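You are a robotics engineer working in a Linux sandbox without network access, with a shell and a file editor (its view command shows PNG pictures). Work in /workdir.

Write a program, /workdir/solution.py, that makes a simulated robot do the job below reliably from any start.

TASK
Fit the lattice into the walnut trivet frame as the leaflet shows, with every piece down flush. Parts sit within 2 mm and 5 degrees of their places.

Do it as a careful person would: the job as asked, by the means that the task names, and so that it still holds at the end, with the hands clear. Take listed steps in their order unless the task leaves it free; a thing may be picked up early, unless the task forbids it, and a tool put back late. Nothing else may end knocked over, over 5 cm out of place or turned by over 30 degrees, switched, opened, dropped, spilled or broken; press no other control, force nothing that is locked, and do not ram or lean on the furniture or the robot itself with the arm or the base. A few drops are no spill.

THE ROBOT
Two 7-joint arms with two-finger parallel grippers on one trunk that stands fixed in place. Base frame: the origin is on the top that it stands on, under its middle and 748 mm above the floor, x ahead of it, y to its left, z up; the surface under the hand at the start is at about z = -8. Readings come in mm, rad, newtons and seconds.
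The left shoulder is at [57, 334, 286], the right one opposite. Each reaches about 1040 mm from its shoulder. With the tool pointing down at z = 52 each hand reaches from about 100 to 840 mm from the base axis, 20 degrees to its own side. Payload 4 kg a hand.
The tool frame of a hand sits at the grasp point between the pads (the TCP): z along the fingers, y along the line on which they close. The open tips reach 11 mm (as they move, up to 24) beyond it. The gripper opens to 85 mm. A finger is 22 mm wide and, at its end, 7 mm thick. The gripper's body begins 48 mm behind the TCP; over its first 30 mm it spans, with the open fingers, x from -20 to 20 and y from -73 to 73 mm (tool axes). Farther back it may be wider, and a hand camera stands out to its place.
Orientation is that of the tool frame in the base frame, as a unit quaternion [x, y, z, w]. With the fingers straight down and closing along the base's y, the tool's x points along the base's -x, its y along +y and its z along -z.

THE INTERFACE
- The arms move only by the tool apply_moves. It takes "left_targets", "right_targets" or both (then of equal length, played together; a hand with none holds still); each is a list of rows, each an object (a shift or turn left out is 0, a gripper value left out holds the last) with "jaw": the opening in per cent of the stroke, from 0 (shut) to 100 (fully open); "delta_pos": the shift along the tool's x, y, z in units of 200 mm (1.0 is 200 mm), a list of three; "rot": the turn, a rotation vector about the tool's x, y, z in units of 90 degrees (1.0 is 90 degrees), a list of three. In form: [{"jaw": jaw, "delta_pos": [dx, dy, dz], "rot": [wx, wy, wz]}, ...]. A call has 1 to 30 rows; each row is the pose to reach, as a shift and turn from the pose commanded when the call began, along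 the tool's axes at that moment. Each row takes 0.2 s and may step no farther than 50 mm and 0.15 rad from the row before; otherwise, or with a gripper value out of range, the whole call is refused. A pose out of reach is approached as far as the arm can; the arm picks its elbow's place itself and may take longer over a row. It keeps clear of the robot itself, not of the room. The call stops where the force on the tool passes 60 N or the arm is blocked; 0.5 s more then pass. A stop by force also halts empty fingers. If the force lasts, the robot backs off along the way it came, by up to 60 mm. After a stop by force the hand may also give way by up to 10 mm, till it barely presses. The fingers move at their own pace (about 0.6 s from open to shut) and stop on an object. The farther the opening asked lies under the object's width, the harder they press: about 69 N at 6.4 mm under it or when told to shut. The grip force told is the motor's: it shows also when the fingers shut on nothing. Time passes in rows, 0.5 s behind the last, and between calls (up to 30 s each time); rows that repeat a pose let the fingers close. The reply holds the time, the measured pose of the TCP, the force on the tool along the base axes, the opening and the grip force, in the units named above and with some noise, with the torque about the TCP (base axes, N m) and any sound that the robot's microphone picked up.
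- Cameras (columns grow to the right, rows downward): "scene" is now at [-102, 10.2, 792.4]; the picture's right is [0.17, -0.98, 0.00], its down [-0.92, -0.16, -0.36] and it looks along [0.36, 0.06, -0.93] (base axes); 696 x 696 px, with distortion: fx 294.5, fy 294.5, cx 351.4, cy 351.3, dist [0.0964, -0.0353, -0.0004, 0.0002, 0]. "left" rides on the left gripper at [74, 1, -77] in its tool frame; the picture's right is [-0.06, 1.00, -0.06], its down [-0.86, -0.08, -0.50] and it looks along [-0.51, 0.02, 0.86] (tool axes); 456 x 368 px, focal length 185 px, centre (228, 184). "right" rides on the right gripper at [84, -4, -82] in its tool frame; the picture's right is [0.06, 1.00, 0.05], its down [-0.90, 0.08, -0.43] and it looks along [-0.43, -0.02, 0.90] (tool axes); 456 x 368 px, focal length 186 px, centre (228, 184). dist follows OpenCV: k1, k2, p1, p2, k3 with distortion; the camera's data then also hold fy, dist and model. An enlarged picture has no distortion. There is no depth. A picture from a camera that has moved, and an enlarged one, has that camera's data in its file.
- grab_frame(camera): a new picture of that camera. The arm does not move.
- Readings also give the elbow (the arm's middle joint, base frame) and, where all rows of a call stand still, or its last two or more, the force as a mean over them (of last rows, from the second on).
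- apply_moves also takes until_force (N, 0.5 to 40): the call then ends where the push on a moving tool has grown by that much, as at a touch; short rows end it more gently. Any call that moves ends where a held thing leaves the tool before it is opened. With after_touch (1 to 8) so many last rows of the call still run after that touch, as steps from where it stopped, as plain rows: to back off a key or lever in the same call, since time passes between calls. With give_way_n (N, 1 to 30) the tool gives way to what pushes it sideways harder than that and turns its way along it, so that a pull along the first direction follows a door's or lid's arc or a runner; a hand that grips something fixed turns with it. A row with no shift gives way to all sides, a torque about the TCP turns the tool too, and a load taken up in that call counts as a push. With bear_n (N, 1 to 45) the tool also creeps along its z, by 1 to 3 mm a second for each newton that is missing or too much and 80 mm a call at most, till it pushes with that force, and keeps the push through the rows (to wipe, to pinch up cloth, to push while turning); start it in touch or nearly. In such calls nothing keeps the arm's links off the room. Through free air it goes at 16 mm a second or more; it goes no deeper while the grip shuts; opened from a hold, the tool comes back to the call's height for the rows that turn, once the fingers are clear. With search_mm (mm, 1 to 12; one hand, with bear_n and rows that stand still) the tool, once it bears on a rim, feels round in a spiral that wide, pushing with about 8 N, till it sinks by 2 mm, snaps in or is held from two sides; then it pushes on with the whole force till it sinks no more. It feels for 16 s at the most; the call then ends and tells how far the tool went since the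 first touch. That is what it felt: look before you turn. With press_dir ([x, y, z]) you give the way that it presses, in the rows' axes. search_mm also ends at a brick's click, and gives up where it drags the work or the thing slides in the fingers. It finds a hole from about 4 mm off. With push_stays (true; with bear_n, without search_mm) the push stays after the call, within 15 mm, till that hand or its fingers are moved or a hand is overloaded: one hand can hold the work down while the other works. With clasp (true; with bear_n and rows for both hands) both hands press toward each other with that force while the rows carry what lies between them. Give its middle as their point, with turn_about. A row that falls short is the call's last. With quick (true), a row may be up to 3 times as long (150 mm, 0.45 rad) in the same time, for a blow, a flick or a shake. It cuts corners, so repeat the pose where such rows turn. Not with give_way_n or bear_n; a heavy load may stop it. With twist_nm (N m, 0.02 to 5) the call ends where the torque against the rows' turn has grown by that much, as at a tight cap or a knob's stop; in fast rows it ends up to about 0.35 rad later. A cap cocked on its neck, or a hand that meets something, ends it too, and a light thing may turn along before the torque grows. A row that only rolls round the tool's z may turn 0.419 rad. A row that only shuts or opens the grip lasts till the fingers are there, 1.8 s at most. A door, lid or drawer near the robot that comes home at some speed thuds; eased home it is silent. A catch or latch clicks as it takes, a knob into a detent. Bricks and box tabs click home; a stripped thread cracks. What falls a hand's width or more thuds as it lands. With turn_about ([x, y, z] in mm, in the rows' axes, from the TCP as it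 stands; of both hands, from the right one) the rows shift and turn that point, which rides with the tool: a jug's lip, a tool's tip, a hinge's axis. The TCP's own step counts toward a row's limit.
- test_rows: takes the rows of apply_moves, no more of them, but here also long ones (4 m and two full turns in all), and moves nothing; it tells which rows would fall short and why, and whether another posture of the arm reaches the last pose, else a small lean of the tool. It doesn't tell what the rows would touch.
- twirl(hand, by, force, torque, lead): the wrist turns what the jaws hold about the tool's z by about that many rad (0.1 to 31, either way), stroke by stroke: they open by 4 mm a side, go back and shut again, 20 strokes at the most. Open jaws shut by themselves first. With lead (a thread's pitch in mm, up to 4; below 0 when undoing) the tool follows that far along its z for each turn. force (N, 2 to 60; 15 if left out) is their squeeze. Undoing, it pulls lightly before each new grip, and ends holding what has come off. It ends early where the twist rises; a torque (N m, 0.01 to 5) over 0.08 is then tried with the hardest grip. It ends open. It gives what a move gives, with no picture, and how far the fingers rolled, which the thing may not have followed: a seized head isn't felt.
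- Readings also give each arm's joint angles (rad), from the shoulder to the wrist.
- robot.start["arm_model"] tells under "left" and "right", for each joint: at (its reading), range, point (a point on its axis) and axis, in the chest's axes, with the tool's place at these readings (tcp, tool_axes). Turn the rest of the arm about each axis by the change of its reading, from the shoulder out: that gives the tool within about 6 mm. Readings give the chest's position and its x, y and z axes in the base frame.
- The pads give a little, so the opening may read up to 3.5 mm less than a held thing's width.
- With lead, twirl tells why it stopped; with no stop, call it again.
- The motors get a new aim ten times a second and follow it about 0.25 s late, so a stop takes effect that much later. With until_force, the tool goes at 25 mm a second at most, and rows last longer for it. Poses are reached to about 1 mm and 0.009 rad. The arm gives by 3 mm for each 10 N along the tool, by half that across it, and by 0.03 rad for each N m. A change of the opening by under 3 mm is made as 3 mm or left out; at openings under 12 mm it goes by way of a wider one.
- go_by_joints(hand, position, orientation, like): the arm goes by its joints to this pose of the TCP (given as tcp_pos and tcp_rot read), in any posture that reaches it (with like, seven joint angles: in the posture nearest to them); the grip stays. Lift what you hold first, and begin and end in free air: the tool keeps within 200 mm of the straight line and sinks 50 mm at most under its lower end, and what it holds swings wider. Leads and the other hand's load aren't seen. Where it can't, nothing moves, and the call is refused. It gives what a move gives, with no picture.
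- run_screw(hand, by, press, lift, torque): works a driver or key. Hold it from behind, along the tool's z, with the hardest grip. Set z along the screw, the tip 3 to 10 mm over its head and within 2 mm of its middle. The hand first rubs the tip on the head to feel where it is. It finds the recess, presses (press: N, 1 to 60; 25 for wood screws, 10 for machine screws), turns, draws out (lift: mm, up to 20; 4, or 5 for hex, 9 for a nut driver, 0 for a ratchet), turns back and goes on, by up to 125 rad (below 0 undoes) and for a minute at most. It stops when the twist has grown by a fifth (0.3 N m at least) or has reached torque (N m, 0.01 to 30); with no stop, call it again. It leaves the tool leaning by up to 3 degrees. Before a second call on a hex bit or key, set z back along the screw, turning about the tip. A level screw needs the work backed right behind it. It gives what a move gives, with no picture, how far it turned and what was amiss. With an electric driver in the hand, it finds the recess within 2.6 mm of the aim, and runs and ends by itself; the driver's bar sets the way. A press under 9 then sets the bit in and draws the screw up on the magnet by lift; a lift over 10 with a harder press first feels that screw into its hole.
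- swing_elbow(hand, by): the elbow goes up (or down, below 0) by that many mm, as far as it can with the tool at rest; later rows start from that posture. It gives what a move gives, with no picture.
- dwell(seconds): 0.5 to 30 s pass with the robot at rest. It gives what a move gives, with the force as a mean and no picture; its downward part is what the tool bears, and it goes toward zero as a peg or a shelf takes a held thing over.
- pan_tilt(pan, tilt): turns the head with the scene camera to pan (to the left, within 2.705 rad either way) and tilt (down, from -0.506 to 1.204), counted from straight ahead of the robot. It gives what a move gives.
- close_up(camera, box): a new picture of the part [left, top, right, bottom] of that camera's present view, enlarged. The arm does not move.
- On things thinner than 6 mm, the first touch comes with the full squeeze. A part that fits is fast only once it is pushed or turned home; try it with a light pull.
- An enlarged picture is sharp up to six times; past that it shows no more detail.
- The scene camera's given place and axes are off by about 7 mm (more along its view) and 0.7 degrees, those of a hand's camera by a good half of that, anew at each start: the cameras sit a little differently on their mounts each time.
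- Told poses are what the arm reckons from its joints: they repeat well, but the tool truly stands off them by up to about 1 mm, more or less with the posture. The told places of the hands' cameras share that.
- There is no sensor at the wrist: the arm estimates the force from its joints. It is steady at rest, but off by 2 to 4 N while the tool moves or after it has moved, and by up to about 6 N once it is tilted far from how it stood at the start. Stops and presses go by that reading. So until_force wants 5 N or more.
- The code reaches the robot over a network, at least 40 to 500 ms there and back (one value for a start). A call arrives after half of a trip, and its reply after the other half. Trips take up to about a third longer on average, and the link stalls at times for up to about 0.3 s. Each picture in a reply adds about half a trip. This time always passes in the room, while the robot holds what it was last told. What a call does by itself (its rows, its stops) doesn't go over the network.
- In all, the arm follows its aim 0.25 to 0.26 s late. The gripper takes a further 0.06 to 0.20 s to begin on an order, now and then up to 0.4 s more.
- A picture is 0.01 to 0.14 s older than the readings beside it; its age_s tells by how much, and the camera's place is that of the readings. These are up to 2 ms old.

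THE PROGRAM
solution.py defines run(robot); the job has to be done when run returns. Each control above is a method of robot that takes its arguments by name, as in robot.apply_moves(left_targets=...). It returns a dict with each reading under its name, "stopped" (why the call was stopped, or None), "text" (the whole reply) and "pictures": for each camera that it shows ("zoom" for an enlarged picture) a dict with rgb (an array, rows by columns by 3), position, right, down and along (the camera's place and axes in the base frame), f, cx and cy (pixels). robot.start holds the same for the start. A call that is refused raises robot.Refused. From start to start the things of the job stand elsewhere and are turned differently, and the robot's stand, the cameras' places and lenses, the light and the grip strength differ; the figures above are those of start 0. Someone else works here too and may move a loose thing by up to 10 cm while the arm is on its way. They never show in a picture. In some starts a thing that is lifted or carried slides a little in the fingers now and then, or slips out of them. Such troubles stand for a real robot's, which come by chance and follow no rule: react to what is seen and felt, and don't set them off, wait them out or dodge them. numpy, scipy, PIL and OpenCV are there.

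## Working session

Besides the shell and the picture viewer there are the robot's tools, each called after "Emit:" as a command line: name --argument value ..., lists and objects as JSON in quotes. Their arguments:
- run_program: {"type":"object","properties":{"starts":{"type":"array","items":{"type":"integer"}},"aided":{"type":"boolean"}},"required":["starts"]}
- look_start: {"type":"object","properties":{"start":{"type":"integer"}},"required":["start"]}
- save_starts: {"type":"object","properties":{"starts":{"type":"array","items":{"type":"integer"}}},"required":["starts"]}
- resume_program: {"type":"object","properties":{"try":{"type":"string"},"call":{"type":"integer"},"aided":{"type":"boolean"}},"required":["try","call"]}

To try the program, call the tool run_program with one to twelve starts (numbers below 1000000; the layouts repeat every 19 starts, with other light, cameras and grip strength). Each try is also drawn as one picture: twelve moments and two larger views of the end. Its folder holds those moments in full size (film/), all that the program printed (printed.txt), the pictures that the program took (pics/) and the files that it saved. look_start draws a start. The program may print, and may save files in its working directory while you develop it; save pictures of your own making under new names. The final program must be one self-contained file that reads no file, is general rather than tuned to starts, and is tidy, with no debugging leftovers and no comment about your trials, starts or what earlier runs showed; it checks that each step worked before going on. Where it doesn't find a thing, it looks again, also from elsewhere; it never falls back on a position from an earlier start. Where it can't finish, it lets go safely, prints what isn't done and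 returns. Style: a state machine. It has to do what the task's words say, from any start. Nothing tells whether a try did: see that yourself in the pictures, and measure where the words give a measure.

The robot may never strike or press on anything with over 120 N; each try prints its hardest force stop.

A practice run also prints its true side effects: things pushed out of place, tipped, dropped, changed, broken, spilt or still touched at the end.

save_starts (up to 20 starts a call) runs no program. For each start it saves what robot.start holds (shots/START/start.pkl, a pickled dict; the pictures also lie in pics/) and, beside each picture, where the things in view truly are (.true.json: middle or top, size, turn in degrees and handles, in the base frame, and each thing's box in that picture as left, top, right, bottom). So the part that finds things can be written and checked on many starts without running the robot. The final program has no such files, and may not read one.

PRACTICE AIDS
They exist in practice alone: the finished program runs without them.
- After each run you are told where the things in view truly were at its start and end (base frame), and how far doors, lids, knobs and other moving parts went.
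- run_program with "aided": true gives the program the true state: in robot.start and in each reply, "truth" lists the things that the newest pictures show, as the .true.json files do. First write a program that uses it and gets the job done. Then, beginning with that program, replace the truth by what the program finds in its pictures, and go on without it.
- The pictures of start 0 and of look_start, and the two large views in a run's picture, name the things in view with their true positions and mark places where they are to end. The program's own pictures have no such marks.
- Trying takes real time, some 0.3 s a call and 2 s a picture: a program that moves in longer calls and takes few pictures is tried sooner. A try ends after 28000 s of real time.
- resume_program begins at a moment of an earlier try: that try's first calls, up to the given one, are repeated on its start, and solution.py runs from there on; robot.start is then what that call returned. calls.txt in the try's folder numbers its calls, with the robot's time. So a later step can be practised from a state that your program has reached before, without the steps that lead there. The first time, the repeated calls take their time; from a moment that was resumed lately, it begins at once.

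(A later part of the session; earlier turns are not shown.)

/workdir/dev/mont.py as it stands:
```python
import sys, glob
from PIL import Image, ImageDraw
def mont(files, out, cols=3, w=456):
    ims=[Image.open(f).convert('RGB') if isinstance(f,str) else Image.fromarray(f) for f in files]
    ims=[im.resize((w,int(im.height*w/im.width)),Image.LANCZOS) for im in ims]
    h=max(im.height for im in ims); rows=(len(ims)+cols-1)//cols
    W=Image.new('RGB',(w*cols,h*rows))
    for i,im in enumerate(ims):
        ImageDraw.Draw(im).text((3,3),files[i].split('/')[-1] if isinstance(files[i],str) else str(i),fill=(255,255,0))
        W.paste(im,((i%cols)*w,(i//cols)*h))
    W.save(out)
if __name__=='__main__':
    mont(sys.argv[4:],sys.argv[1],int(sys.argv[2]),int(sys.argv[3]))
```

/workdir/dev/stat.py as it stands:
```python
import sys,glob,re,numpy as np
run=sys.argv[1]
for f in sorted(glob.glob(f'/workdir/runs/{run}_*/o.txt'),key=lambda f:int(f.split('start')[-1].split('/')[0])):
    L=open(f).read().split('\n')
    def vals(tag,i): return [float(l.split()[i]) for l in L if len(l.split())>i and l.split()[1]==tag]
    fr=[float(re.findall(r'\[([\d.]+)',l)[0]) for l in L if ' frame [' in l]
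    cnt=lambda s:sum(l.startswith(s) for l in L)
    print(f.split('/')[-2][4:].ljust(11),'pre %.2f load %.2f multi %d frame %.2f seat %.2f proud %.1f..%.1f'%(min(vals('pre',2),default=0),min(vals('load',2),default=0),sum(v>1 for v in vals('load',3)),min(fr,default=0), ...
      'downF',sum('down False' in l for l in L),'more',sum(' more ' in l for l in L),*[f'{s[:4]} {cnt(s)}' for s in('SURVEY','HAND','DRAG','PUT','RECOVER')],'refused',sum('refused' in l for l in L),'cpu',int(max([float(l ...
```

Emit:
run_program --starts '[9,10,13,17]'

```text
start 9: the program ran to its end; ended at 789 s after 693 calls; force stops 0; side effects: none; picture: runs/024_start9/film.png
truly, at the start (base frame, mm): long lattice strip middle [350.0, 458.0, 7.0], turned -1.0 degrees; long lattice strip middle [636.0, 496.0, 0.0], turned -48.0 degrees; long lattice strip middle [670.0, 286.0, 17.0], turned 60.0 degrees; long lattice strip middle [716.0, 259.0, 17.0], turned 60.0 degrees; cherry corner brace middle [82.0, 150.0, 7.0], turned -139.0 degrees; cherry corner brace middle [268.0, 276.0, 7.0], turned 61.0 degrees; cherry corner brace middle [167.0, 113.0, 7.0], turned 33.0 degrees; cherry corner brace middle [147.0, -152.0, 17.0], turned -141.0 degrees; red notched brace middle [312.0, -100.0, 7.0], turned 105.0 degrees; red notched brace middle [105.0, -188.0, 17.0], turned 115.0 degrees; walnut trivet frame middle [385.0, 137.0, 23.0], turned -139.0 degrees; trivet leaflet middle [528.0, -163.0, 123.0], turned -141.0 degrees; brace holder middle [152.0, -71.0, 5.0], turned -140.0 degrees
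truly, at the end (base frame, mm): 
The far lower strip is in.
The near lower strip is in.
The left upper strip is in.
The right upper strip is in.
The lower red brace is in.
The upper red brace is in.
The far left corner brace is in.
The far right corner brace is in.
The near left corner brace is in.
The near right corner brace is in.
Done: every piece is in and down flush.

start 10: the program ran to its end; ended at 676 s after 632 calls; force stops 0; side effects: none; picture: runs/024_start10/film.png
truly, at the start (base frame, mm): long lattice strip middle [766.0, 181.0, 0.0], turned -5.0 degrees; long lattice strip middle [690.0, -123.0, 0.0], turned -8.0 degrees; long lattice strip middle [791.0, 28.0, 9.0], turned 2.0 degrees; long lattice strip middle [793.0, -22.0, 9.0], turned 2.0 degrees; cherry corner brace middle [280.0, -112.0, 0.0], turned -105.0 degrees; cherry corner brace middle [349.0, -73.0, 0.0], turned 94.0 degrees; cherry corner brace middle [454.0, 191.0, 0.0], turned -155.0 degrees; cherry corner brace middle [124.0, -9.0, 0.0], turned -47.0 degrees; red notched brace middle [196.0, -198.0, 0.0], turned -65.0 degrees; red notched brace middle [223.0, -15.0, 9.0], turned 3.0 degrees; trivet leaflet middle [464.0, -294.0, 123.0], turned -174.0 degrees; walnut trivet frame middle [515.0, 30.0, 15.0], turned -174.0 degrees; brace holder middle [272.0, 42.0, -1.0], turned -177.0 degrees; strip holder middle [790.0, 53.0, -1.0], turned -178.0 degrees
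truly, at the end (base frame, mm): 
The far lower strip is in.
The near lower strip is in.
The left upper strip is in.
The right upper strip is in.
The lower red brace is in.
The upper red brace is in.
The far left corner brace is in.
The far right corner brace is in.
The near left corner brace is in.
The near right corner brace is in.
Done: every piece is in and down flush.

start 13: the program ran to its end; ended at 716 s after 666 calls; force stops 0; side effects: none; picture: runs/024_start13/film.png
truly, at the start (base frame, mm): long lattice strip middle [758.0, 154.0, 1.0], turned -106.0 degrees; long lattice strip middle [686.0, -41.0, 2.0], turned 96.0 degrees; long lattice strip middle [845.0, -38.0, 10.0], turned 19.0 degrees; long lattice strip middle [861.0, -83.0, 10.0], turned 19.0 degrees; cherry corner brace middle [364.0, 188.0, 1.0], turned 107.0 degrees; cherry corner brace middle [286.0, 203.0, 1.0], turned 33.0 degrees; cherry corner brace middle [201.0, -231.0, 1.0], turned -54.0 degrees; cherry corner brace middle [385.0, -116.0, 1.0], turned -63.0 degrees; red notched brace middle [79.0, -32.0, 1.0], turned -93.0 degrees; red notched brace middle [191.0, -48.0, 10.0], turned 10.0 degrees; trivet leaflet middle [572.0, -275.0, 134.0], turned -179.0 degrees; walnut trivet frame middle [522.0, 7.0, 15.0], turned -176.0 degrees; brace holder middle [232.0, 13.0, 0.0], turned -170.0 degrees
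truly, at the end (base frame, mm): 
The far lower strip is in.
The near lower strip is in.
The left upper strip is in.
The right upper strip is in.
The lower red brace is in.
The upper red brace is in.
The far left corner brace is in.
The far right corner brace is in.
The near left corner brace is in.
The near right corner brace is in.
Done: every piece is in and down flush.

start 17: the program ran to its end; ended at 895 s after 679 calls; force stops 0; side effects: none; picture: runs/024_start17/film.png
truly, at the start (base frame, mm): long lattice strip middle [272.0, -200.0, 13.0], turned -29.0 degrees; long lattice strip middle [233.0, -106.0, 15.0], turned -178.0 degrees; long lattice strip middle [231.0, -57.0, 15.0], turned -178.0 degrees; long lattice strip middle [229.0, -8.0, 15.0], turned -178.0 degrees; cherry corner brace middle [629.0, 171.0, 0.0], turned 86.0 degrees; cherry corner brace middle [636.0, 30.0, 6.0], turned -93.0 degrees; cherry corner brace middle [630.0, -154.0, 6.0], turned -175.0 degrees; cherry corner brace middle [667.0, 213.0, 6.0], turned -109.0 degrees; red notched brace middle [748.0, 197.0, 6.0], turned 98.0 degrees; red notched brace middle [825.0, 105.0, 15.0], turned -170.0 degrees; walnut trivet frame middle [494.0, 66.0, 21.0], turned 4.0 degrees; trivet leaflet middle [463.0, 366.0, 127.0], turned 0.0 degrees; strip holder middle [232.0, -82.0, 5.0], turned 2.0 degrees; brace holder middle [784.0, 43.0, 5.0], turned 10.0 degrees
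truly, at the end (base frame, mm): long lattice strip middle [497.0, 36.0, 23.0], turned 4.0 degrees; long lattice strip middle [492.0, 96.0, 23.0], turned -176.0 degrees; long lattice strip middle [464.0, 64.0, 23.0], turned -86.0 degrees; long lattice strip middle [525.0, 68.0, 23.0], turned -86.0 degrees; cherry corner brace middle [559.0, 10.0, 23.0], turned 49.0 degrees; cherry corner brace middle [438.0, 1.0, 23.0], turned -41.0 degrees; cherry corner brace middle [550.0, 131.0, 23.0], turned 139.0 degrees; cherry corner brace middle [429.0, 122.0, 23.0], turned -130.0 degrees; red notched brace middle [495.0, 66.0, 23.0], turned 49.0 degrees; red notched brace middle [495.0, 66.0, 23.0], turned 139.0 degrees; trivet leaflet middle [463.0, 366.0, 127.0], turned 0.0 degrees
The far lower strip is in.
The near lower strip is in.
The left upper strip is in.
The right upper strip is in.
The lower red brace is in.
The upper red brace is in.
The far left corner brace is in.
The far right corner brace is in.
The near left corner brace is in.
PICK: the fingers didn't close on the part
The near right corner brace is in.
Done: every piece is in and down flush.
```

```bash
cd /workdir; python3 dev/stat.py 024; for s in 9 10 13 17; do echo == $s; grep -nE "first|cal |rest|survey|more|parts|!!|refused|cpu|go_by|apply_moves" runs/024_start$s/o.txt | grep -v "until\|touch" | cut -c1-260 | head -24; done
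```

```text
start9      pre 0.77 load 0.68 multi 2 frame 0.70 seat 0.71 proud -0.5..0.4 downF 0 more 0 SURV 2 HAND 1 DRAG 0 PUT 0 RECO 0 refused 0 cpu 13
start10     pre 0.75 load 0.74 multi 0 frame 0.66 seat 0.76 proud -0.5..0.1 downF 0 more 0 SURV 2 HAND 0 DRAG 0 PUT 0 RECO 0 refused 0 cpu 8
start13     pre 0.83 load 0.73 multi 1 frame 0.72 seat 0.72 proud -0.4..0.2 downF 0 more 0 SURV 2 HAND 2 DRAG 0 PUT 0 RECO 0 refused 0 cpu 8
start17     pre 0.81 load 0.73 multi 0 frame 0.67 seat 0.79 proud -0.4..0.3 downF 0 more 0 SURV 3 HAND 1 DRAG 0 PUT 0 RECO 1 refused 1 cpu 12
== 9
2:  000 first 0.83 <399.4 134.5 -6.2|-0.0 -0.0 -139.2> [633.45 431.51] <484.6 -92.1 -6.2|-0.0 0.0 -140.9> F [-0. -1. -1.] w 85.2
4:  001 rest [-0.77  0.36  0.    1.18 -0.4   1.86  0.62] <418.2 511.9 414.3|153.0 6.3 5.0> F [-0. -1. -1.] w 85.2
5:  002 rest [ 0.02 -0.11 -0.    1.62 -0.12  1.59 -1.11] <338.3 -286.5 414.7|-148.6 89.2 3.0> F [-0. -1. -1.] w 85.2
7:  003 cal [0.81 0.79 0.82 0.88 0.8  0.87 0.89 0.86 0.9 ] 1.07 <385.7 136.5 34.7|0.0 -0.0 -139.1> F [-1. -0.  0.] w 85.2
9:  004 survey [0.81 0.81 0.82] 10 F [-1. -0.  0.] w 85.2
10:  parts s[717 259  16] c[ 148 -153   16] s[351 457   6] s[671 286  16] r[ 312 -100    6] s[636 496   0] c[268 276   7] r[ 106 -188   16] c[167 113   6] c[ 82 149   6]
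11:  cpu 9
14:  cpu 7
187:  116 survey [0.75 0.77 0.79] 0 F [ 2. -1. -0.] w 85.2
188:  parts 
189:  cpu 13
== 10
2:  000 first 0.83 <503.7 28.2 -5.1|-0.0 -0.0 -173.3> [618.83 420.87] <450.6 -192.8 -5.1|-0.0 0.0 -173.7> F [1. 1. 0.] w 85.3
4:  001 rest [-0.8   0.34  0.    1.26 -0.49  1.82  0.63] <422.2 499.0 410.2|148.0 8.9 9.1> F [1. 1. 0.] w 85.3
5:  002 rest [ 0.21  0.19  0.    1.32 -0.04  1.6  -1.27] <452.9 -232.6 408.5|-152.9 89.3 0.5> F [1. 1. 0.] w 85.3
7:  003 cal [0.81 0.72 0.84 0.89 0.8  0.86 0.9  0.87 0.9 ] 1.00 <515.5 30.2 26.6|0.0 -0.0 -173.5> F [ 1.  0. -1.] w 85.3
9:  004 survey [0.83 0.71 0.85] 10 F [ 1.  0. -1.] w 85.3
10:  parts s[791  28   9] s[ 690 -124    0] s[793 -22   9] s[767 181   0] r[223 -15   9] c[454 191   0] r[ 196 -198    0] c[124  -9   0] c[ 280 -112    0] c[349 -73   0]
11:  cpu 7
14:  cpu 8
32:  cpu 7
182:  112 survey [0.78 0.71 0.75] 0 F [ 1.  0. -1.] w 85.3
183:  parts 
184:  cpu 6
== 13
2:  000 first 0.80 <524.5 -7.1 -5.9|-0.0 -0.0 -176.8> [630.13 428.38] <573.3 -184.0 -6.0|-0.0 0.0 -179.6> F [-1.  1.  1.] w 85.2
4:  001 rest [-0.68  0.25  0.    1.37 -0.49  1.77  0.56] <417.8 434.8 415.2|148.6 6.7 6.9> F [-1.  1.  1.] w 85.2
5:  002 rest [ 0.01 -0.   -0.    1.52 -0.1   1.52 -1.08] <402.9 -294.8 415.6|-147.9 88.1 -2.5> F [-1.  1.  1.] w 85.2
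7:  003 cal [0.83 0.85 0.88 0.9  0.84 0.91 0.9  0.88 0.91] 0.96 <522.2 6.7 26.7|-0.0 -0.0 -175.9> F [-2.  2. -1.] w 85.2
9:  004 survey [0.82 0.83 0.88] 10 F [-2.  2. -1.] w 85.2
10:  parts s[686 -41   1] s[759 154   1] s[861 -83  10] c[ 385 -116    1] c[364 188   1] s[845 -38  10] r[191 -48  10] r[ 80 -32   2] c[286 204   1] c[ 201 -230    1]
11:  cpu 7
14:  cpu 8
32:  cpu 7
84:  cpu 8
195:  120 survey [0.73 0.73 0.79] 0 F [-3. -0. -1.] w 85.2
196:  parts 
== 17
2:  000 first 0.81 <499.0 64.1 -6.1|0.0 0.0 4.2> [622.58 424.32] <473.1 264.8 -6.1|-0.0 0.0 -0.8> F [-1.  0. -0.] w 85.1
4:  001 rest [ 0.08  0.2   0.    1.3   0.02  1.65 -1.12] <452.7 302.6 409.6|-154.9 -88.8 0.2> F [-1.  0. -0.] w 85.1
5:  002 rest [-0.84  0.15  0.    1.52 -0.51  1.79  0.71] <360.9 -439.6 415.3|-145.8 6.9 -10.2> F [-1.  0. -0.] w 85.1
7:  003 cal [0.79 0.82 0.78 0.88 0.86 0.89 0.9  0.87 0.9 ] 0.98 <493.4 66.1 32.1|-0.0 0.0 4.5> F [ 0. -1.  1.] w 85.1
9:  004 survey [0.8  0.82 0.76] 10 F [ 0. -1.  1.] w 85.1
10:  parts c[ 629 -154    6] c[635  30   6] c[666 213   6] s[ 272 -200   13] r[825 105  15] s[229  -8  15] s[ 233 -106   15] r[748 197   6] s[231 -57  16] c[629 172   0]
11:  cpu 12
116:  cpu 8
133:  cpu 7
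169:  !! Setback("the fingers didn't close on the part") 
172:  104 survey [0.77 0.74 0.72] 1 F [-1. -2.  0.] w 85.1
173:  parts c[646 167   0]
174:  cpu 10
189:    refused go_by_joints it found no way there; nothing moved
200:  120 survey [0.76 0.72 0.71] 0 F [-0. -1.  3.] w 84.8
201:  parts 
202:  cpu 10
```

View /workdir/runs/024_start9/film.png

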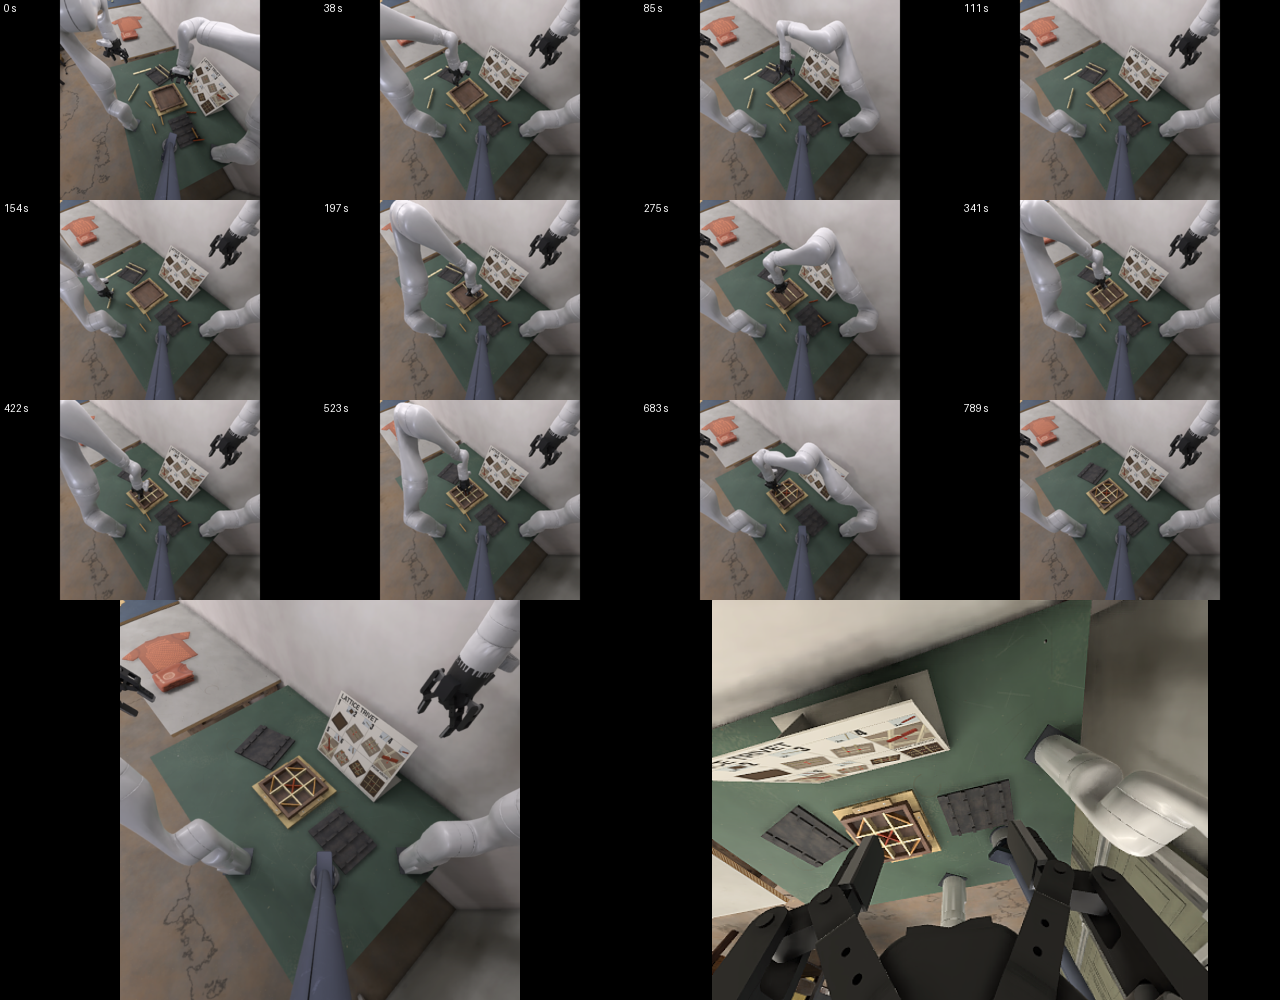

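```bash
cd /workdir && sed -n 160,200p runs/024_start17/o.txt | cut -c1-220; ls runs/024_start17 | grep -E "n10[0-9]"
```

```text
  098 press <0.0 -0.1 -0.3|-0.1 -0.0 0.0> F [-1. -2.  4.] w 12.8
  099 press <0.6 0.0 -0.4|-0.2 -0.0 0.1> F [-2.  0.  2.] w 12.8
  100 frame [0.85 0.78] <0.4 0.1 0.4|-0.1 0.0 -0.1> F [-0. -1.  1.] w 12.8
  101 seated 0.83 0.10 <-0.5 -0.2 0.2|-0.0 0.1 -0.3> F [-0. -1.  1.] w 12.8
CHOOSE t=683
  -> near right corner brace left [629. 172.  -0.] cost 9.8 off 22 lean 30 w 19 open 26
PICK t=683
  102 pre 0.82 <-0.6 0.1 0.2|0.3 -0.1 -0.0> F [ 1. -2.  3.] w 25.9
  103 at <1.0 -0.3 -1.4|0.2 0.1 0.1> F [ 0. -0.  4.] w 25.9
  !! Setback("the fingers didn't close on the part") 
RECOVER t=713
SURVEY t=716
  104 survey [0.77 0.74 0.72] 1 F [-1. -2.  0.] w 85.1
  parts c[646 167   0]
  cpu 10
CHOOSE t=728
  -> near right corner brace left [646. 167.   0.] cost 5.3 off 27 lean 0 w 19 open 33
PICK t=728
  106 pre 0.81 <0.2 0.2 1.4|0.1 -0.1 -0.1> F [-2. -0.  2.] w 32.8
  107 at <0.0 0.4 1.0|-0.0 0.1 -0.1> F [-1.  0.  5.] w 32.8
INSPECT t=772
  108 load 0.74 1 <-0.1 -0.9 -0.3|0.1 -0.0 -0.4> F [-1. -2.  1.] w 18.9
HAND_OVER t=772
  109 meet <584.9 -239.7 85.3|28.7 146.8 54.7> <-13.2 -0.0 -25.3|-0.0 15.0 0.0> <27.7 22.4 0.1|89.9 0.6 0.2> F [-1. -2.  1.] w 18.9
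  110 load 0.81 1 <0.9 0.7 0.2|0.0 0.6 0.3> F [-0. -0.  2.] w 18.4
  111 both [-0.4 -0.8  1.6] F [-1. -3.  4.] w 6.1
INSPECT t=810
  112 load 0.82 1 <-0.5 0.1 0.5|-0.1 -0.1 0.0> F [-2. -4.  4.] w 6.1
INSERT t=810
    refused go_by_joints it found no way there; nothing moved
  113 frame [0.77 0.77 0.72] <0.5 0.0 0.1|0.0 0.1 -0.1> F [-2.  0.  3.] w 6.1
  114 load 0.82 1 <0.0 -0.1 -0.1|0.5 -0.1 -0.1> F [-2.  0.  3.] w 6.1
  115 down True <0.1 0.0 -0.5|0.0 0.0 0.0> <0.1 -0.4 -0.2|0.1 0.2 -0.1> F [ 0. -3.  3.] w 6.1
PRESS t=841
  116 press <0.1 0.3 -0.4|-0.1 -0.1 0.2> F [-2. -3. 12.] w 13.1
  117 press <0.2 0.7 0.0|-0.0 0.2 -0.1> F [-2. -2. 12.] w 13.1
  118 frame [0.81 0.78] <0.4 0.3 0.5|0.0 0.0 -0.1> F [-1. -0.  2.] w 12.8
  119 seated 0.87 -0.40 <0.0 0.6 -0.2|0.1 -0.0 0.1> F [-1. -0.  2.] w 12.8
CHOOSE t=857
SURVEY t=857
  120 survey [0.76 0.72 0.71] 0 F [-0. -1.  3.] w 84.8
n100_frame.jpg
n100_frame.pkl
n101_seated.jpg
n101_seated.pkl
n102_pre.jpg
n102_pre.pkl
n104_survey.jpg
n104_survey.pkl
n105_scene.pkl
n106_pre.jpg
n106_pre.pkl
n108_load.jpg
n108_load.pkl
```

```bash
cd /workdir && python3 dev/mont.py /tmp/m.png 1 1300 runs/024_start17/n102_pre.jpg runs/024_start17/n106_pre.jpg
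```

```text
(no output)
```

View /tmp/m.png

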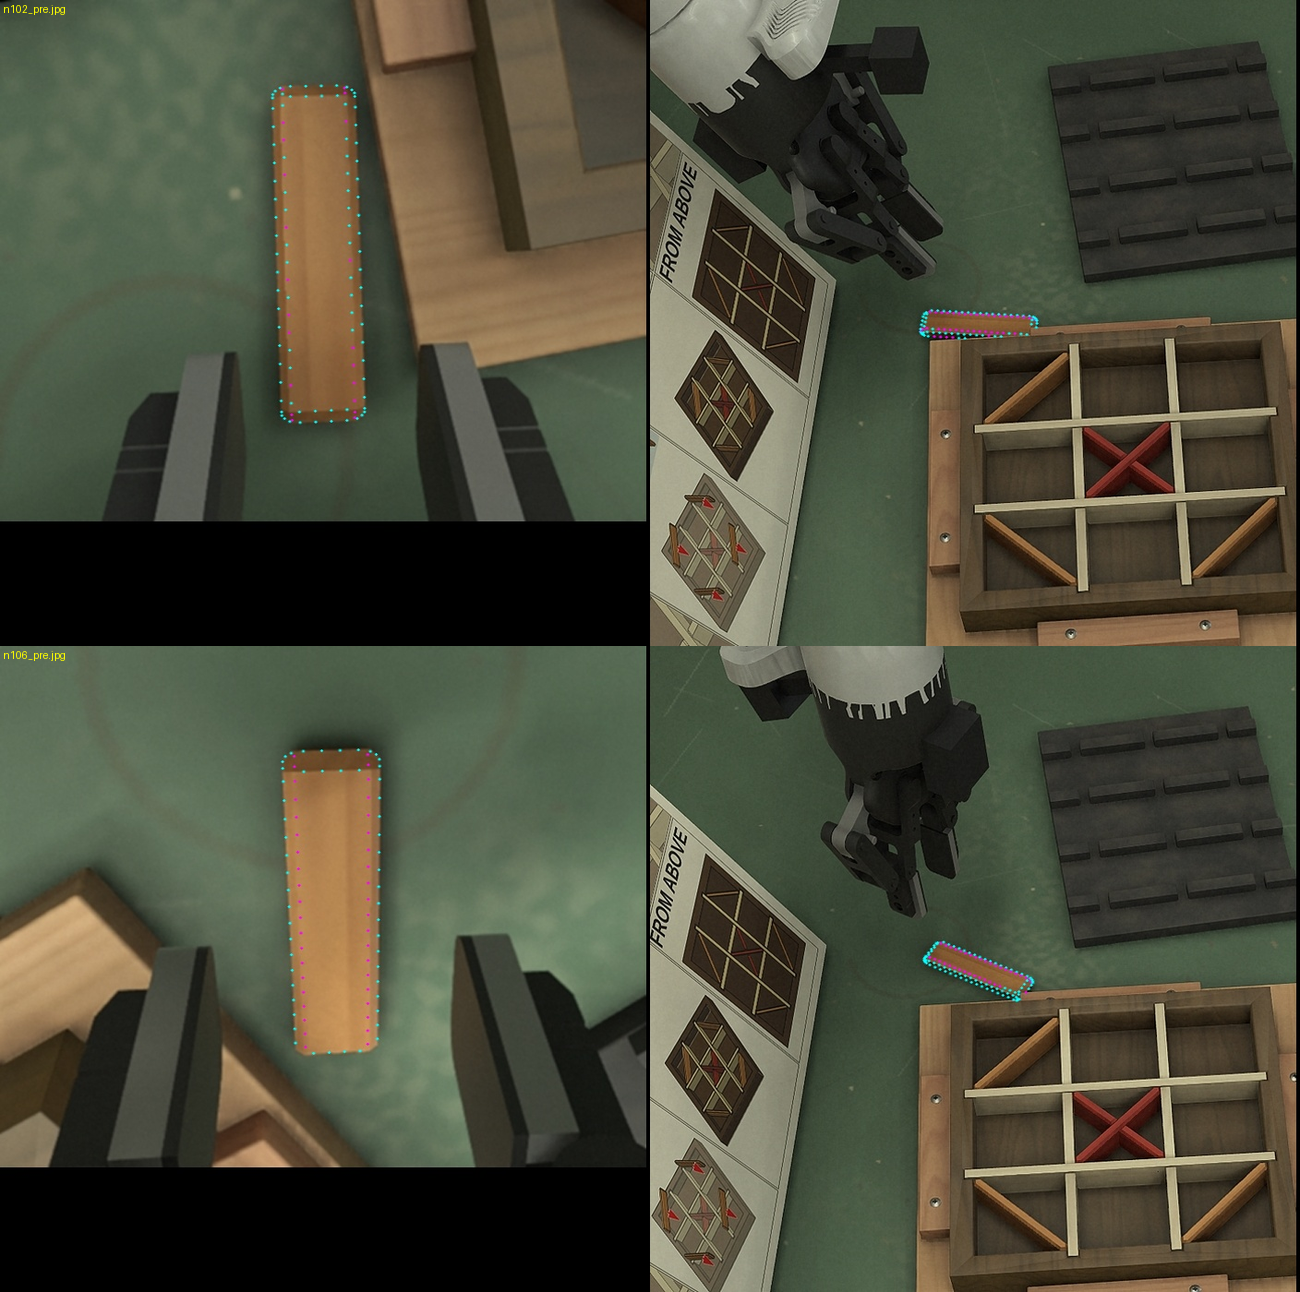

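Emit:
run_program --starts '[28,47,66,29,48,67,32,51,70,36,55,74]'

```text
start 28: the program ran to its end; ended at 893 s after 724 calls; force stops 0; side effects: none; picture: runs/025_start28/film.png
truly, at the start (base frame, mm): long lattice strip middle [350.0, 458.0, 7.0], turned -1.0 degrees; long lattice strip middle [609.0, 362.0, 17.0], turned -43.0 degrees; long lattice strip middle [670.0, 286.0, 17.0], turned 60.0 degrees; long lattice strip middle [716.0, 259.0, 17.0], turned 60.0 degrees; cherry corner brace middle [82.0, 150.0, 7.0], turned -139.0 degrees; cherry corner brace middle [268.0, 276.0, 7.0], turned 61.0 degrees; cherry corner brace middle [167.0, 113.0, 7.0], turned 33.0 degrees; cherry corner brace middle [147.0, -152.0, 17.0], turned -141.0 degrees; red notched brace middle [312.0, -100.0, 7.0], turned 105.0 degrees; red notched brace middle [105.0, -188.0, 17.0], turned 115.0 degrees; walnut trivet frame middle [385.0, 137.0, 23.0], turned -139.0 degrees; trivet leaflet middle [528.0, -163.0, 123.0], turned -141.0 degrees; brace holder middle [152.0, -71.0, 5.0], turned -140.0 degrees; strip holder middle [646.0, 300.0, 5.0], turned -120.0 degrees
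truly, at the end (base frame, mm): long lattice strip middle [407.0, 111.0, 25.0], turned -139.0 degrees; long lattice strip middle [364.0, 162.0, 25.0], turned 41.0 degrees; long lattice strip middle [360.0, 115.0, 25.0], turned -49.0 degrees; long lattice strip middle [410.0, 158.0, 25.0], turned 131.0 degrees; cherry corner brace middle [291.0, 144.0, 25.0], turned -94.0 degrees; cherry corner brace middle [378.0, 43.0, 25.0], turned -4.0 degrees; cherry corner brace middle [393.0, 231.0, 25.0], turned -4.0 degrees; cherry corner brace middle [479.0, 129.0, 25.0], turned -94.0 degrees; red notched brace middle [385.0, 136.0, 25.0], turned 86.0 degrees; red notched brace middle [385.0, 137.0, 25.0], turned -4.0 degrees
The far lower strip is in.
The near lower strip is in.
The left upper strip is in.
The right upper strip is in.
The lower red brace is in.
The upper red brace is in.
The far left corner brace is in.
The far right corner brace is in.
The near left corner brace is in.
The near right corner brace is in.
Done: every piece is in and down flush.

start 47: the program ran to its end; ended at 786 s after 688 calls; force stops 0; side effects: none; picture: runs/025_start47/film.png
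truly, at the start (base frame, mm): long lattice strip middle [350.0, 458.0, 7.0], turned -1.0 degrees; long lattice strip middle [754.0, 519.0, 0.0], turned -85.0 degrees; long lattice strip middle [670.0, 287.0, 17.0], turned 60.0 degrees; long lattice strip middle [716.0, 259.0, 17.0], turned 60.0 degrees; cherry corner brace middle [82.0, 150.0, 7.0], turned -139.0 degrees; cherry corner brace middle [268.0, 276.0, 7.0], turned 61.0 degrees; cherry corner brace middle [167.0, 113.0, 7.0], turned 33.0 degrees; cherry corner brace middle [147.0, -152.0, 17.0], turned -141.0 degrees; red notched brace middle [312.0, -100.0, 7.0], turned 105.0 degrees; red notched brace middle [105.0, -188.0, 17.0], turned 115.0 degrees; walnut trivet frame middle [385.0, 137.0, 23.0], turned -139.0 degrees; trivet leaflet middle [528.0, -163.0, 123.0], turned -141.0 degrees; strip holder middle [646.0, 300.0, 5.0], turned -120.0 degrees; brace holder middle [152.0, -71.0, 5.0], turned -140.0 degrees
truly, at the end (base frame, mm): 
The far lower strip is in.
The near lower strip is in.
The left upper strip is in.
The right upper strip is in.
The lower red brace is in.
The upper red brace is in.
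The far left corner brace is in.
The far right corner brace is in.
The near left corner brace is in.
The near right corner brace is in.
Done: every piece is in and down flush.

start 66: the program ran to its end; ended at 860 s after 829 calls; force stops 0; side effects: none; picture: runs/025_start66/film.png
truly, at the start (base frame, mm): long lattice strip middle [350.0, 458.0, 7.0], turned -1.0 degrees; long lattice strip middle [520.0, 253.0, 10.0], turned -45.0 degrees; long lattice strip middle [669.0, 286.0, 17.0], turned 60.0 degrees; long lattice strip middle [716.0, 259.0, 17.0], turned 60.0 degrees; cherry corner brace middle [82.0, 150.0, 7.0], turned -139.0 degrees; cherry corner brace middle [268.0, 277.0, 7.0], turned 61.0 degrees; cherry corner brace middle [167.0, 113.0, 7.0], turned 33.0 degrees; cherry corner brace middle [147.0, -152.0, 17.0], turned -141.0 degrees; red notched brace middle [312.0, -99.0, 7.0], turned 105.0 degrees; red notched brace middle [105.0, -188.0, 17.0], turned 115.0 degrees; walnut trivet frame middle [385.0, 137.0, 23.0], turned -139.0 degrees; trivet leaflet middle [528.0, -162.0, 123.0], turned -141.0 degrees; brace holder middle [152.0, -71.0, 5.0], turned -140.0 degrees
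truly, at the end (base frame, mm): 
The far lower strip is in.
The near lower strip is in.
The left upper strip is in.
The right upper strip is in.
INSERT: the part slipped out of the fingers
The lower red brace is in.
The upper red brace is in.
The far left corner brace is in.
The far right corner brace is in.
The near left corner brace is in.
The near right corner brace is in.
Done: every piece is in and down flush.

start 29: the program ran to its end; ended at 892 s after 878 calls; force stops 0; side effects: none; picture: runs/025_start29/film.png
truly, at the start (base frame, mm): long lattice strip middle [766.0, 181.0, 0.0], turned -5.0 degrees; long lattice strip middle [690.0, -123.0, 0.0], turned -8.0 degrees; long lattice strip middle [791.0, 28.0, 9.0], turned 2.0 degrees; long lattice strip middle [793.0, -22.0, 9.0], turned 2.0 degrees; cherry corner brace middle [280.0, -112.0, 0.0], turned -105.0 degrees; cherry corner brace middle [349.0, -73.0, 0.0], turned 94.0 degrees; cherry corner brace middle [454.0, 191.0, 0.0], turned -155.0 degrees; cherry corner brace middle [124.0, -9.0, 0.0], turned -47.0 degrees; red notched brace middle [196.0, -198.0, 0.0], turned -65.0 degrees; red notched brace middle [223.0, -15.0, 9.0], turned 3.0 degrees; trivet leaflet middle [464.0, -294.0, 123.0], turned -174.0 degrees; walnut trivet frame middle [515.0, 30.0, 15.0], turned -174.0 degrees; brace holder middle [272.0, 42.0, -1.0], turned -177.0 degrees
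truly, at the end (base frame, mm): 
The far lower strip is in.
The near lower strip is in.
INSERT: the part doesn't go into its seat
INSERT: the part doesn't go into its seat
INSERT: the part doesn't go into its seat
The left upper strip is in.
The right upper strip is in.
The lower red brace is in.
The upper red brace is in.
The far left corner brace is in.
The far right corner brace is in.
The near left corner brace is in.
The near right corner brace is in.
Done: every piece is in and down flush.

start 48: the program ran to its end; ended at 910 s after 701 calls; force stops 0; side effects: none; picture: runs/025_start48/film.png
truly, at the start (base frame, mm): long lattice strip middle [766.0, 181.0, 0.0], turned -5.0 degrees; long lattice strip middle [690.0, -123.0, 0.0], turned -8.0 degrees; long lattice strip middle [791.0, 28.0, 9.0], turned 2.0 degrees; long lattice strip middle [793.0, -22.0, 9.0], turned 2.0 degrees; cherry corner brace middle [280.0, -112.0, 0.0], turned -105.0 degrees; cherry corner brace middle [348.0, -74.0, 0.0], turned 93.0 degrees; cherry corner brace middle [454.0, 191.0, 0.0], turned -155.0 degrees; cherry corner brace middle [124.0, -9.0, 0.0], turned -47.0 degrees; red notched brace middle [196.0, -198.0, 0.0], turned -65.0 degrees; red notched brace middle [223.0, -15.0, 9.0], turned 3.0 degrees; trivet leaflet middle [464.0, -294.0, 123.0], turned -174.0 degrees; walnut trivet frame middle [515.0, 30.0, 15.0], turned -174.0 degrees; brace holder middle [272.0, 42.0, -1.0], turned -177.0 degrees
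truly, at the end (base frame, mm): long lattice strip middle [520.0, -1.0, 17.0], turned 7.0 degrees; long lattice strip middle [513.0, 60.0, 17.0], turned 7.0 degrees; long lattice strip middle [486.0, 26.0, 17.0], turned -84.0 degrees; long lattice strip middle [547.0, 33.0, 17.0], turned 96.0 degrees; cherry corner brace middle [462.0, -39.0, 17.0], turned -38.0 degrees; cherry corner brace middle [585.0, -24.0, 17.0], turned 52.0 degrees; cherry corner brace middle [571.0, 98.0, 17.0], turned 141.0 degrees; cherry corner brace middle [448.0, 84.0, 17.0], turned 51.0 degrees; red notched brace middle [516.0, 30.0, 17.0], turned 52.0 degrees; red notched brace middle [516.0, 30.0, 17.0], turned -38.0 degrees; trivet leaflet middle [464.0, -294.0, 123.0], turned -174.0 degrees
The far lower strip is in.
The near lower strip is in.
The left upper strip is in.
The right upper strip is in.
The lower red brace is in.
The upper red brace is in.
The far left corner brace is in.
The far right corner brace is in.
The near left corner brace is in.
INSERT: the part slipped out of the fingers
The near right corner brace is in.
Done: every piece is in and down flush.

start 67: the program ran to its end; ended at 757 s after 690 calls; force stops 0; side effects: none; picture: runs/025_start67/film.png
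truly, at the start (base frame, mm): long lattice strip middle [766.0, 181.0, 0.0], turned -5.0 degrees; long lattice strip middle [690.0, -124.0, 0.0], turned -8.0 degrees; long lattice strip middle [791.0, 28.0, 9.0], turned 2.0 degrees; long lattice strip middle [793.0, -22.0, 9.0], turned 2.0 degrees; cherry corner brace middle [280.0, -112.0, 0.0], turned -105.0 degrees; cherry corner brace middle [348.0, -73.0, 0.0], turned 94.0 degrees; cherry corner brace middle [454.0, 191.0, 0.0], turned -155.0 degrees; cherry corner brace middle [124.0, -9.0, 0.0], turned -47.0 degrees; red notched brace middle [196.0, -198.0, 0.0], turned -65.0 degrees; red notched brace middle [223.0, -15.0, 9.0], turned 3.0 degrees; trivet leaflet middle [464.0, -294.0, 123.0], turned -174.0 degrees; walnut trivet frame middle [515.0, 30.0, 15.0], turned -174.0 degrees; brace holder middle [272.0, 42.0, -1.0], turned -177.0 degrees
truly, at the end (base frame, mm): long lattice strip middle [513.0, 61.0, 17.0], turned 6.0 degrees; long lattice strip middle [520.0, 0.0, 17.0], turned 6.0 degrees; long lattice strip middle [547.0, 33.0, 17.0], turned -84.0 degrees; long lattice strip middle [486.0, 27.0, 17.0], turned -84.0 degrees; cherry corner brace middle [571.0, 99.0, 17.0], turned -39.0 degrees; cherry corner brace middle [585.0, -24.0, 17.0], turned 52.0 degrees; cherry corner brace middle [462.0, -38.0, 17.0], turned -39.0 degrees; cherry corner brace middle [448.0, 85.0, 17.0], turned 52.0 degrees; red notched brace middle [516.0, 30.0, 17.0], turned 52.0 degrees; red notched brace middle [516.0, 30.0, 17.0], turned -39.0 degrees; trivet leaflet middle [464.0, -294.0, 123.0], turned -174.0 degrees
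INSERT: the part slipped out of the fingers
The far lower strip is in.
The near lower strip is in.
The left upper strip is in.
The right upper strip is in.
The lower red brace is in.
The upper red brace is in.
The far left corner brace is in.
The far right corner brace is in.
The near left corner brace is in.
The near right corner brace is in.
Done: every piece is in and down flush.

start 32: the program ran to its end; ended at 841 s after 632 calls; force stops 0; side effects: none; picture: runs/025_start32/film.png
truly, at the start (base frame, mm): long lattice strip middle [758.0, 154.0, 1.0], turned -106.0 degrees; long lattice strip middle [686.0, -41.0, 2.0], turned 96.0 degrees; long lattice strip middle [845.0, -38.0, 10.0], turned 19.0 degrees; long lattice strip middle [861.0, -83.0, 10.0], turned 19.0 degrees; cherry corner brace middle [364.0, 188.0, 1.0], turned 107.0 degrees; cherry corner brace middle [286.0, 203.0, 1.0], turned 33.0 degrees; cherry corner brace middle [201.0, -231.0, 1.0], turned -54.0 degrees; cherry corner brace middle [385.0, -116.0, 1.0], turned -63.0 degrees; red notched brace middle [79.0, -32.0, 1.0], turned -93.0 degrees; red notched brace middle [191.0, -48.0, 10.0], turned 10.0 degrees; trivet leaflet middle [572.0, -275.0, 134.0], turned -179.0 degrees; walnut trivet frame middle [522.0, 7.0, 15.0], turned -176.0 degrees; brace holder middle [232.0, 13.0, 0.0], turned -170.0 degrees
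truly, at the end (base frame, mm): long lattice strip middle [525.0, -23.0, 18.0], turned -176.0 degrees; long lattice strip middle [520.0, 37.0, 18.0], turned 4.0 degrees; long lattice strip middle [552.0, 9.0, 18.0], turned 94.0 degrees; long lattice strip middle [492.0, 5.0, 18.0], turned 94.0 degrees; cherry corner brace middle [467.0, -57.0, 18.0], turned 139.0 degrees; cherry corner brace middle [586.0, -49.0, 18.0], turned 49.0 degrees; cherry corner brace middle [578.0, 71.0, 18.0], turned -41.0 degrees; cherry corner brace middle [458.0, 62.0, 18.0], turned -131.0 degrees; red notched brace middle [522.0, 7.0, 18.0], turned 140.0 degrees; red notched brace middle [522.0, 7.0, 18.0], turned 49.0 degrees; trivet leaflet middle [572.0, -275.0, 134.0], turned -179.0 degrees
The far lower strip is in.
The near lower strip is in.
The left upper strip is in.
The right upper strip is in.
The lower red brace is in.
The upper red brace is in.
The far left corner brace is in.
The far right corner brace is in.
The near left corner brace is in.
The near right corner brace is in.
Done: every piece is in and down flush.

start 51: the program ran to its end; ended at 948 s after 842 calls; force stops 0; side effects: none; picture: runs/025_start51/film.png
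truly, at the start (base frame, mm): long lattice strip middle [758.0, 154.0, 1.0], turned -106.0 degrees; long lattice strip middle [686.0, -41.0, 2.0], turned 96.0 degrees; long lattice strip middle [845.0, -38.0, 10.0], turned 19.0 degrees; long lattice strip middle [861.0, -83.0, 10.0], turned 19.0 degrees; cherry corner brace middle [364.0, 188.0, 1.0], turned 107.0 degrees; cherry corner brace middle [286.0, 203.0, 1.0], turned 33.0 degrees; cherry corner brace middle [201.0, -231.0, 1.0], turned -54.0 degrees; cherry corner brace middle [385.0, -116.0, 1.0], turned -63.0 degrees; red notched brace middle [79.0, -32.0, 1.0], turned -93.0 degrees; red notched brace middle [191.0, -48.0, 10.0], turned 10.0 degrees; trivet leaflet middle [572.0, -275.0, 134.0], turned -179.0 degrees; walnut trivet frame middle [522.0, 7.0, 15.0], turned -176.0 degrees; brace holder middle [232.0, 13.0, 0.0], turned -170.0 degrees
truly, at the end (base frame, mm): 
The far lower strip is in.
The near lower strip is in.
The left upper strip is in.
The right upper strip is in.
INSERT: the part slipped out of the fingers
The lower red brace is in.
The upper red brace is in.
PICK: the part slipped out of the fingers
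The far left corner brace is in.
The far right corner brace is in.
The near left corner brace is in.
The near right corner brace is in.
Done: every piece is in and down flush.

start 70: the program ran to its end; ended at 692 s after 630 calls; force stops 0; side effects: none; picture: runs/025_start70/film.png
truly, at the start (base frame, mm): long lattice strip middle [759.0, 154.0, 1.0], turned -106.0 degrees; long lattice strip middle [686.0, -41.0, 2.0], turned 96.0 degrees; long lattice strip middle [845.0, -38.0, 10.0], turned 19.0 degrees; long lattice strip middle [861.0, -84.0, 10.0], turned 19.0 degrees; cherry corner brace middle [364.0, 188.0, 1.0], turned 107.0 degrees; cherry corner brace middle [286.0, 203.0, 1.0], turned 33.0 degrees; cherry corner brace middle [201.0, -231.0, 1.0], turned -54.0 degrees; cherry corner brace middle [385.0, -117.0, 1.0], turned -63.0 degrees; red notched brace middle [79.0, -33.0, 1.0], turned -93.0 degrees; red notched brace middle [191.0, -48.0, 10.0], turned 10.0 degrees; trivet leaflet middle [572.0, -275.0, 134.0], turned -179.0 degrees; walnut trivet frame middle [522.0, 6.0, 15.0], turned -176.0 degrees; brace holder middle [232.0, 12.0, 0.0], turned -170.0 degrees
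truly, at the end (base frame, mm): 
The far lower strip is in.
The near lower strip is in.
The left upper strip is in.
The right upper strip is in.
The lower red brace is in.
The upper red brace is in.
The far left corner brace is in.
The far right corner brace is in.
The near left corner brace is in.
The near right corner brace is in.
Done: every piece is in and down flush.

start 36: the program ran to its end; ended at 799 s after 739 calls; force stops 0; side effects: none; picture: runs/025_start36/film.png
truly, at the start (base frame, mm): long lattice strip middle [272.0, -200.0, 13.0], turned -29.0 degrees; long lattice strip middle [233.0, -106.0, 15.0], turned -178.0 degrees; long lattice strip middle [231.0, -57.0, 15.0], turned -178.0 degrees; long lattice strip middle [229.0, -8.0, 15.0], turned -178.0 degrees; cherry corner brace middle [634.0, 170.0, 0.0], turned 90.0 degrees; cherry corner brace middle [636.0, 30.0, 6.0], turned -93.0 degrees; cherry corner brace middle [630.0, -154.0, 6.0], turned -175.0 degrees; cherry corner brace middle [667.0, 213.0, 6.0], turned -109.0 degrees; red notched brace middle [748.0, 197.0, 6.0], turned 98.0 degrees; red notched brace middle [825.0, 105.0, 15.0], turned -170.0 degrees; trivet leaflet middle [463.0, 366.0, 127.0], turned 0.0 degrees; walnut trivet frame middle [494.0, 66.0, 21.0], turned 4.0 degrees; strip holder middle [232.0, -82.0, 5.0], turned 2.0 degrees; brace holder middle [784.0, 43.0, 5.0], turned 10.0 degrees
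truly, at the end (base frame, mm): long lattice strip middle [496.0, 36.0, 23.0], turned 4.0 degrees; long lattice strip middle [491.0, 96.0, 23.0], turned -176.0 degrees; long lattice strip middle [464.0, 64.0, 23.0], turned -86.0 degrees; long lattice strip middle [524.0, 69.0, 23.0], turned -86.0 degrees; cherry corner brace middle [559.0, 10.0, 23.0], turned 50.0 degrees; cherry corner brace middle [438.0, 1.0, 23.0], turned -41.0 degrees; cherry corner brace middle [550.0, 131.0, 23.0], turned 139.0 degrees; cherry corner brace middle [429.0, 122.0, 23.0], turned -131.0 degrees; red notched brace middle [494.0, 66.0, 23.0], turned 49.0 degrees; red notched brace middle [494.0, 66.0, 23.0], turned 139.0 degrees; trivet leaflet middle [463.0, 366.0, 127.0], turned 0.0 degrees
The far lower strip is in.
The near lower strip is in.
The left upper strip is in.
The right upper strip is in.
The lower red brace is in.
The upper red brace is in.
The far left corner brace is in.
PICK: the part slipped out of the fingers
The far right corner brace is in.
The near left corner brace is in.
The near right corner brace is in.
Done: every piece is in and down flush.

start 55: the program ran to its end; ended at 709 s after 643 calls; force stops 0; side effects: none; picture: runs/025_start55/film.png
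truly, at the start (base frame, mm): long lattice strip middle [272.0, -200.0, 13.0], turned -29.0 degrees; long lattice strip middle [233.0, -106.0, 15.0], turned -178.0 degrees; long lattice strip middle [231.0, -57.0, 15.0], turned -178.0 degrees; long lattice strip middle [229.0, -8.0, 15.0], turned -178.0 degrees; cherry corner brace middle [632.0, 172.0, 0.0], turned 77.0 degrees; cherry corner brace middle [636.0, 30.0, 6.0], turned -93.0 degrees; cherry corner brace middle [630.0, -154.0, 6.0], turned -175.0 degrees; cherry corner brace middle [667.0, 213.0, 6.0], turned -109.0 degrees; red notched brace middle [748.0, 197.0, 6.0], turned 98.0 degrees; red notched brace middle [825.0, 105.0, 15.0], turned -170.0 degrees; trivet leaflet middle [463.0, 366.0, 127.0], turned 0.0 degrees; walnut trivet frame middle [494.0, 66.0, 21.0], turned 4.0 degrees; strip holder middle [232.0, -82.0, 5.0], turned 2.0 degrees
truly, at the end (base frame, mm): long lattice strip middle [497.0, 36.0, 23.0], turned 5.0 degrees; long lattice strip middle [492.0, 96.0, 23.0], turned -176.0 degrees; long lattice strip middle [464.0, 64.0, 23.0], turned -86.0 degrees; long lattice strip middle [525.0, 69.0, 23.0], turned -85.0 degrees; cherry corner brace middle [560.0, 11.0, 23.0], turned 49.0 degrees; cherry corner brace middle [439.0, 1.0, 23.0], turned -40.0 degrees; cherry corner brace middle [550.0, 132.0, 23.0], turned 140.0 degrees; cherry corner brace middle [430.0, 122.0, 23.0], turned -131.0 degrees; red notched brace middle [495.0, 66.0, 23.0], turned 49.0 degrees; red notched brace middle [495.0, 66.0, 23.0], turned 140.0 degrees; trivet leaflet middle [463.0, 366.0, 127.0], turned 0.0 degrees
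The far lower strip is in.
The near lower strip is in.
The left upper strip is in.
The right upper strip is in.
The lower red brace is in.
The upper red brace is in.
The far left corner brace is in.
The far right corner brace is in.
The near left corner brace is in.
The near right corner brace is in.
Done: every piece is in and down flush.

start 74: the program ran to its end; ended at 2523 s after 1548 calls; force stops 0; side effects: none; picture: runs/025_start74/film.png
truly, at the start (base frame, mm): long lattice strip middle [272.0, -200.0, 13.0], turned -29.0 degrees; long lattice strip middle [233.0, -106.0, 15.0], turned -178.0 degrees; long lattice strip middle [231.0, -57.0, 15.0], turned -178.0 degrees; long lattice strip middle [229.0, -8.0, 15.0], turned -178.0 degrees; cherry corner brace middle [636.0, 170.0, 0.0], turned 91.0 degrees; cherry corner brace middle [636.0, 30.0, 6.0], turned -93.0 degrees; cherry corner brace middle [630.0, -154.0, 6.0], turned -175.0 degrees; cherry corner brace middle [667.0, 213.0, 6.0], turned -109.0 degrees; red notched brace middle [748.0, 197.0, 6.0], turned 98.0 degrees; red notched brace middle [825.0, 105.0, 15.0], turned -170.0 degrees; trivet leaflet middle [463.0, 366.0, 127.0], turned 0.0 degrees; walnut trivet frame middle [494.0, 66.0, 21.0], turned 4.0 degrees; strip holder middle [232.0, -82.0, 5.0], turned 2.0 degrees
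truly, at the end (base frame, mm): long lattice strip middle [497.0, 37.0, 23.0], turned 5.0 degrees; long lattice strip middle [492.0, 97.0, 23.0], turned -176.0 degrees; long lattice strip middle [525.0, 69.0, 23.0], turned 95.0 degrees; long lattice strip middle [464.0, 65.0, 23.0], turned 95.0 degrees; cherry corner brace middle [636.0, 170.0, 0.0], turned 91.0 degrees; cherry corner brace middle [636.0, 30.0, 6.0], turned -93.0 degrees; cherry corner brace middle [630.0, -154.0, 6.0], turned -175.0 degrees; cherry corner brace middle [667.0, 213.0, 6.0], turned -109.0 degrees; red notched brace middle [748.0, 197.0, 6.0], turned 98.0 degrees; red notched brace middle [494.0, 67.0, 23.0], turned 50.0 degrees; trivet leaflet middle [463.0, 366.0, 127.0], turned 0.0 degrees
INSERT: the part isn't seen in the fingers
INSERT: the part doesn't go into its seat
The far lower strip is in.
INSERT: the part doesn't go into its seat
INSERT: the part doesn't go into its seat
INSERT: the part doesn't go into its seat
The far lower strip is in.
INSERT: the part isn't seen in the fingers
INSERT: the part doesn't go into its seat
INSERT: the part doesn't go into its seat
The far lower strip is in.
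INSERT: the part doesn't go into its seat
INSERT: the part isn't seen in the fingers
INSERT: the part isn't seen in the fingers
The near lower strip is in.
The left upper strip is in.
The right upper strip is in.
The lower red brace is in.
The far lower strip is in.
No part for the upper red brace can be found.
Not done: upper red brace, far left corner brace, far right corner brace, near left corner brace, near right corner brace.
```

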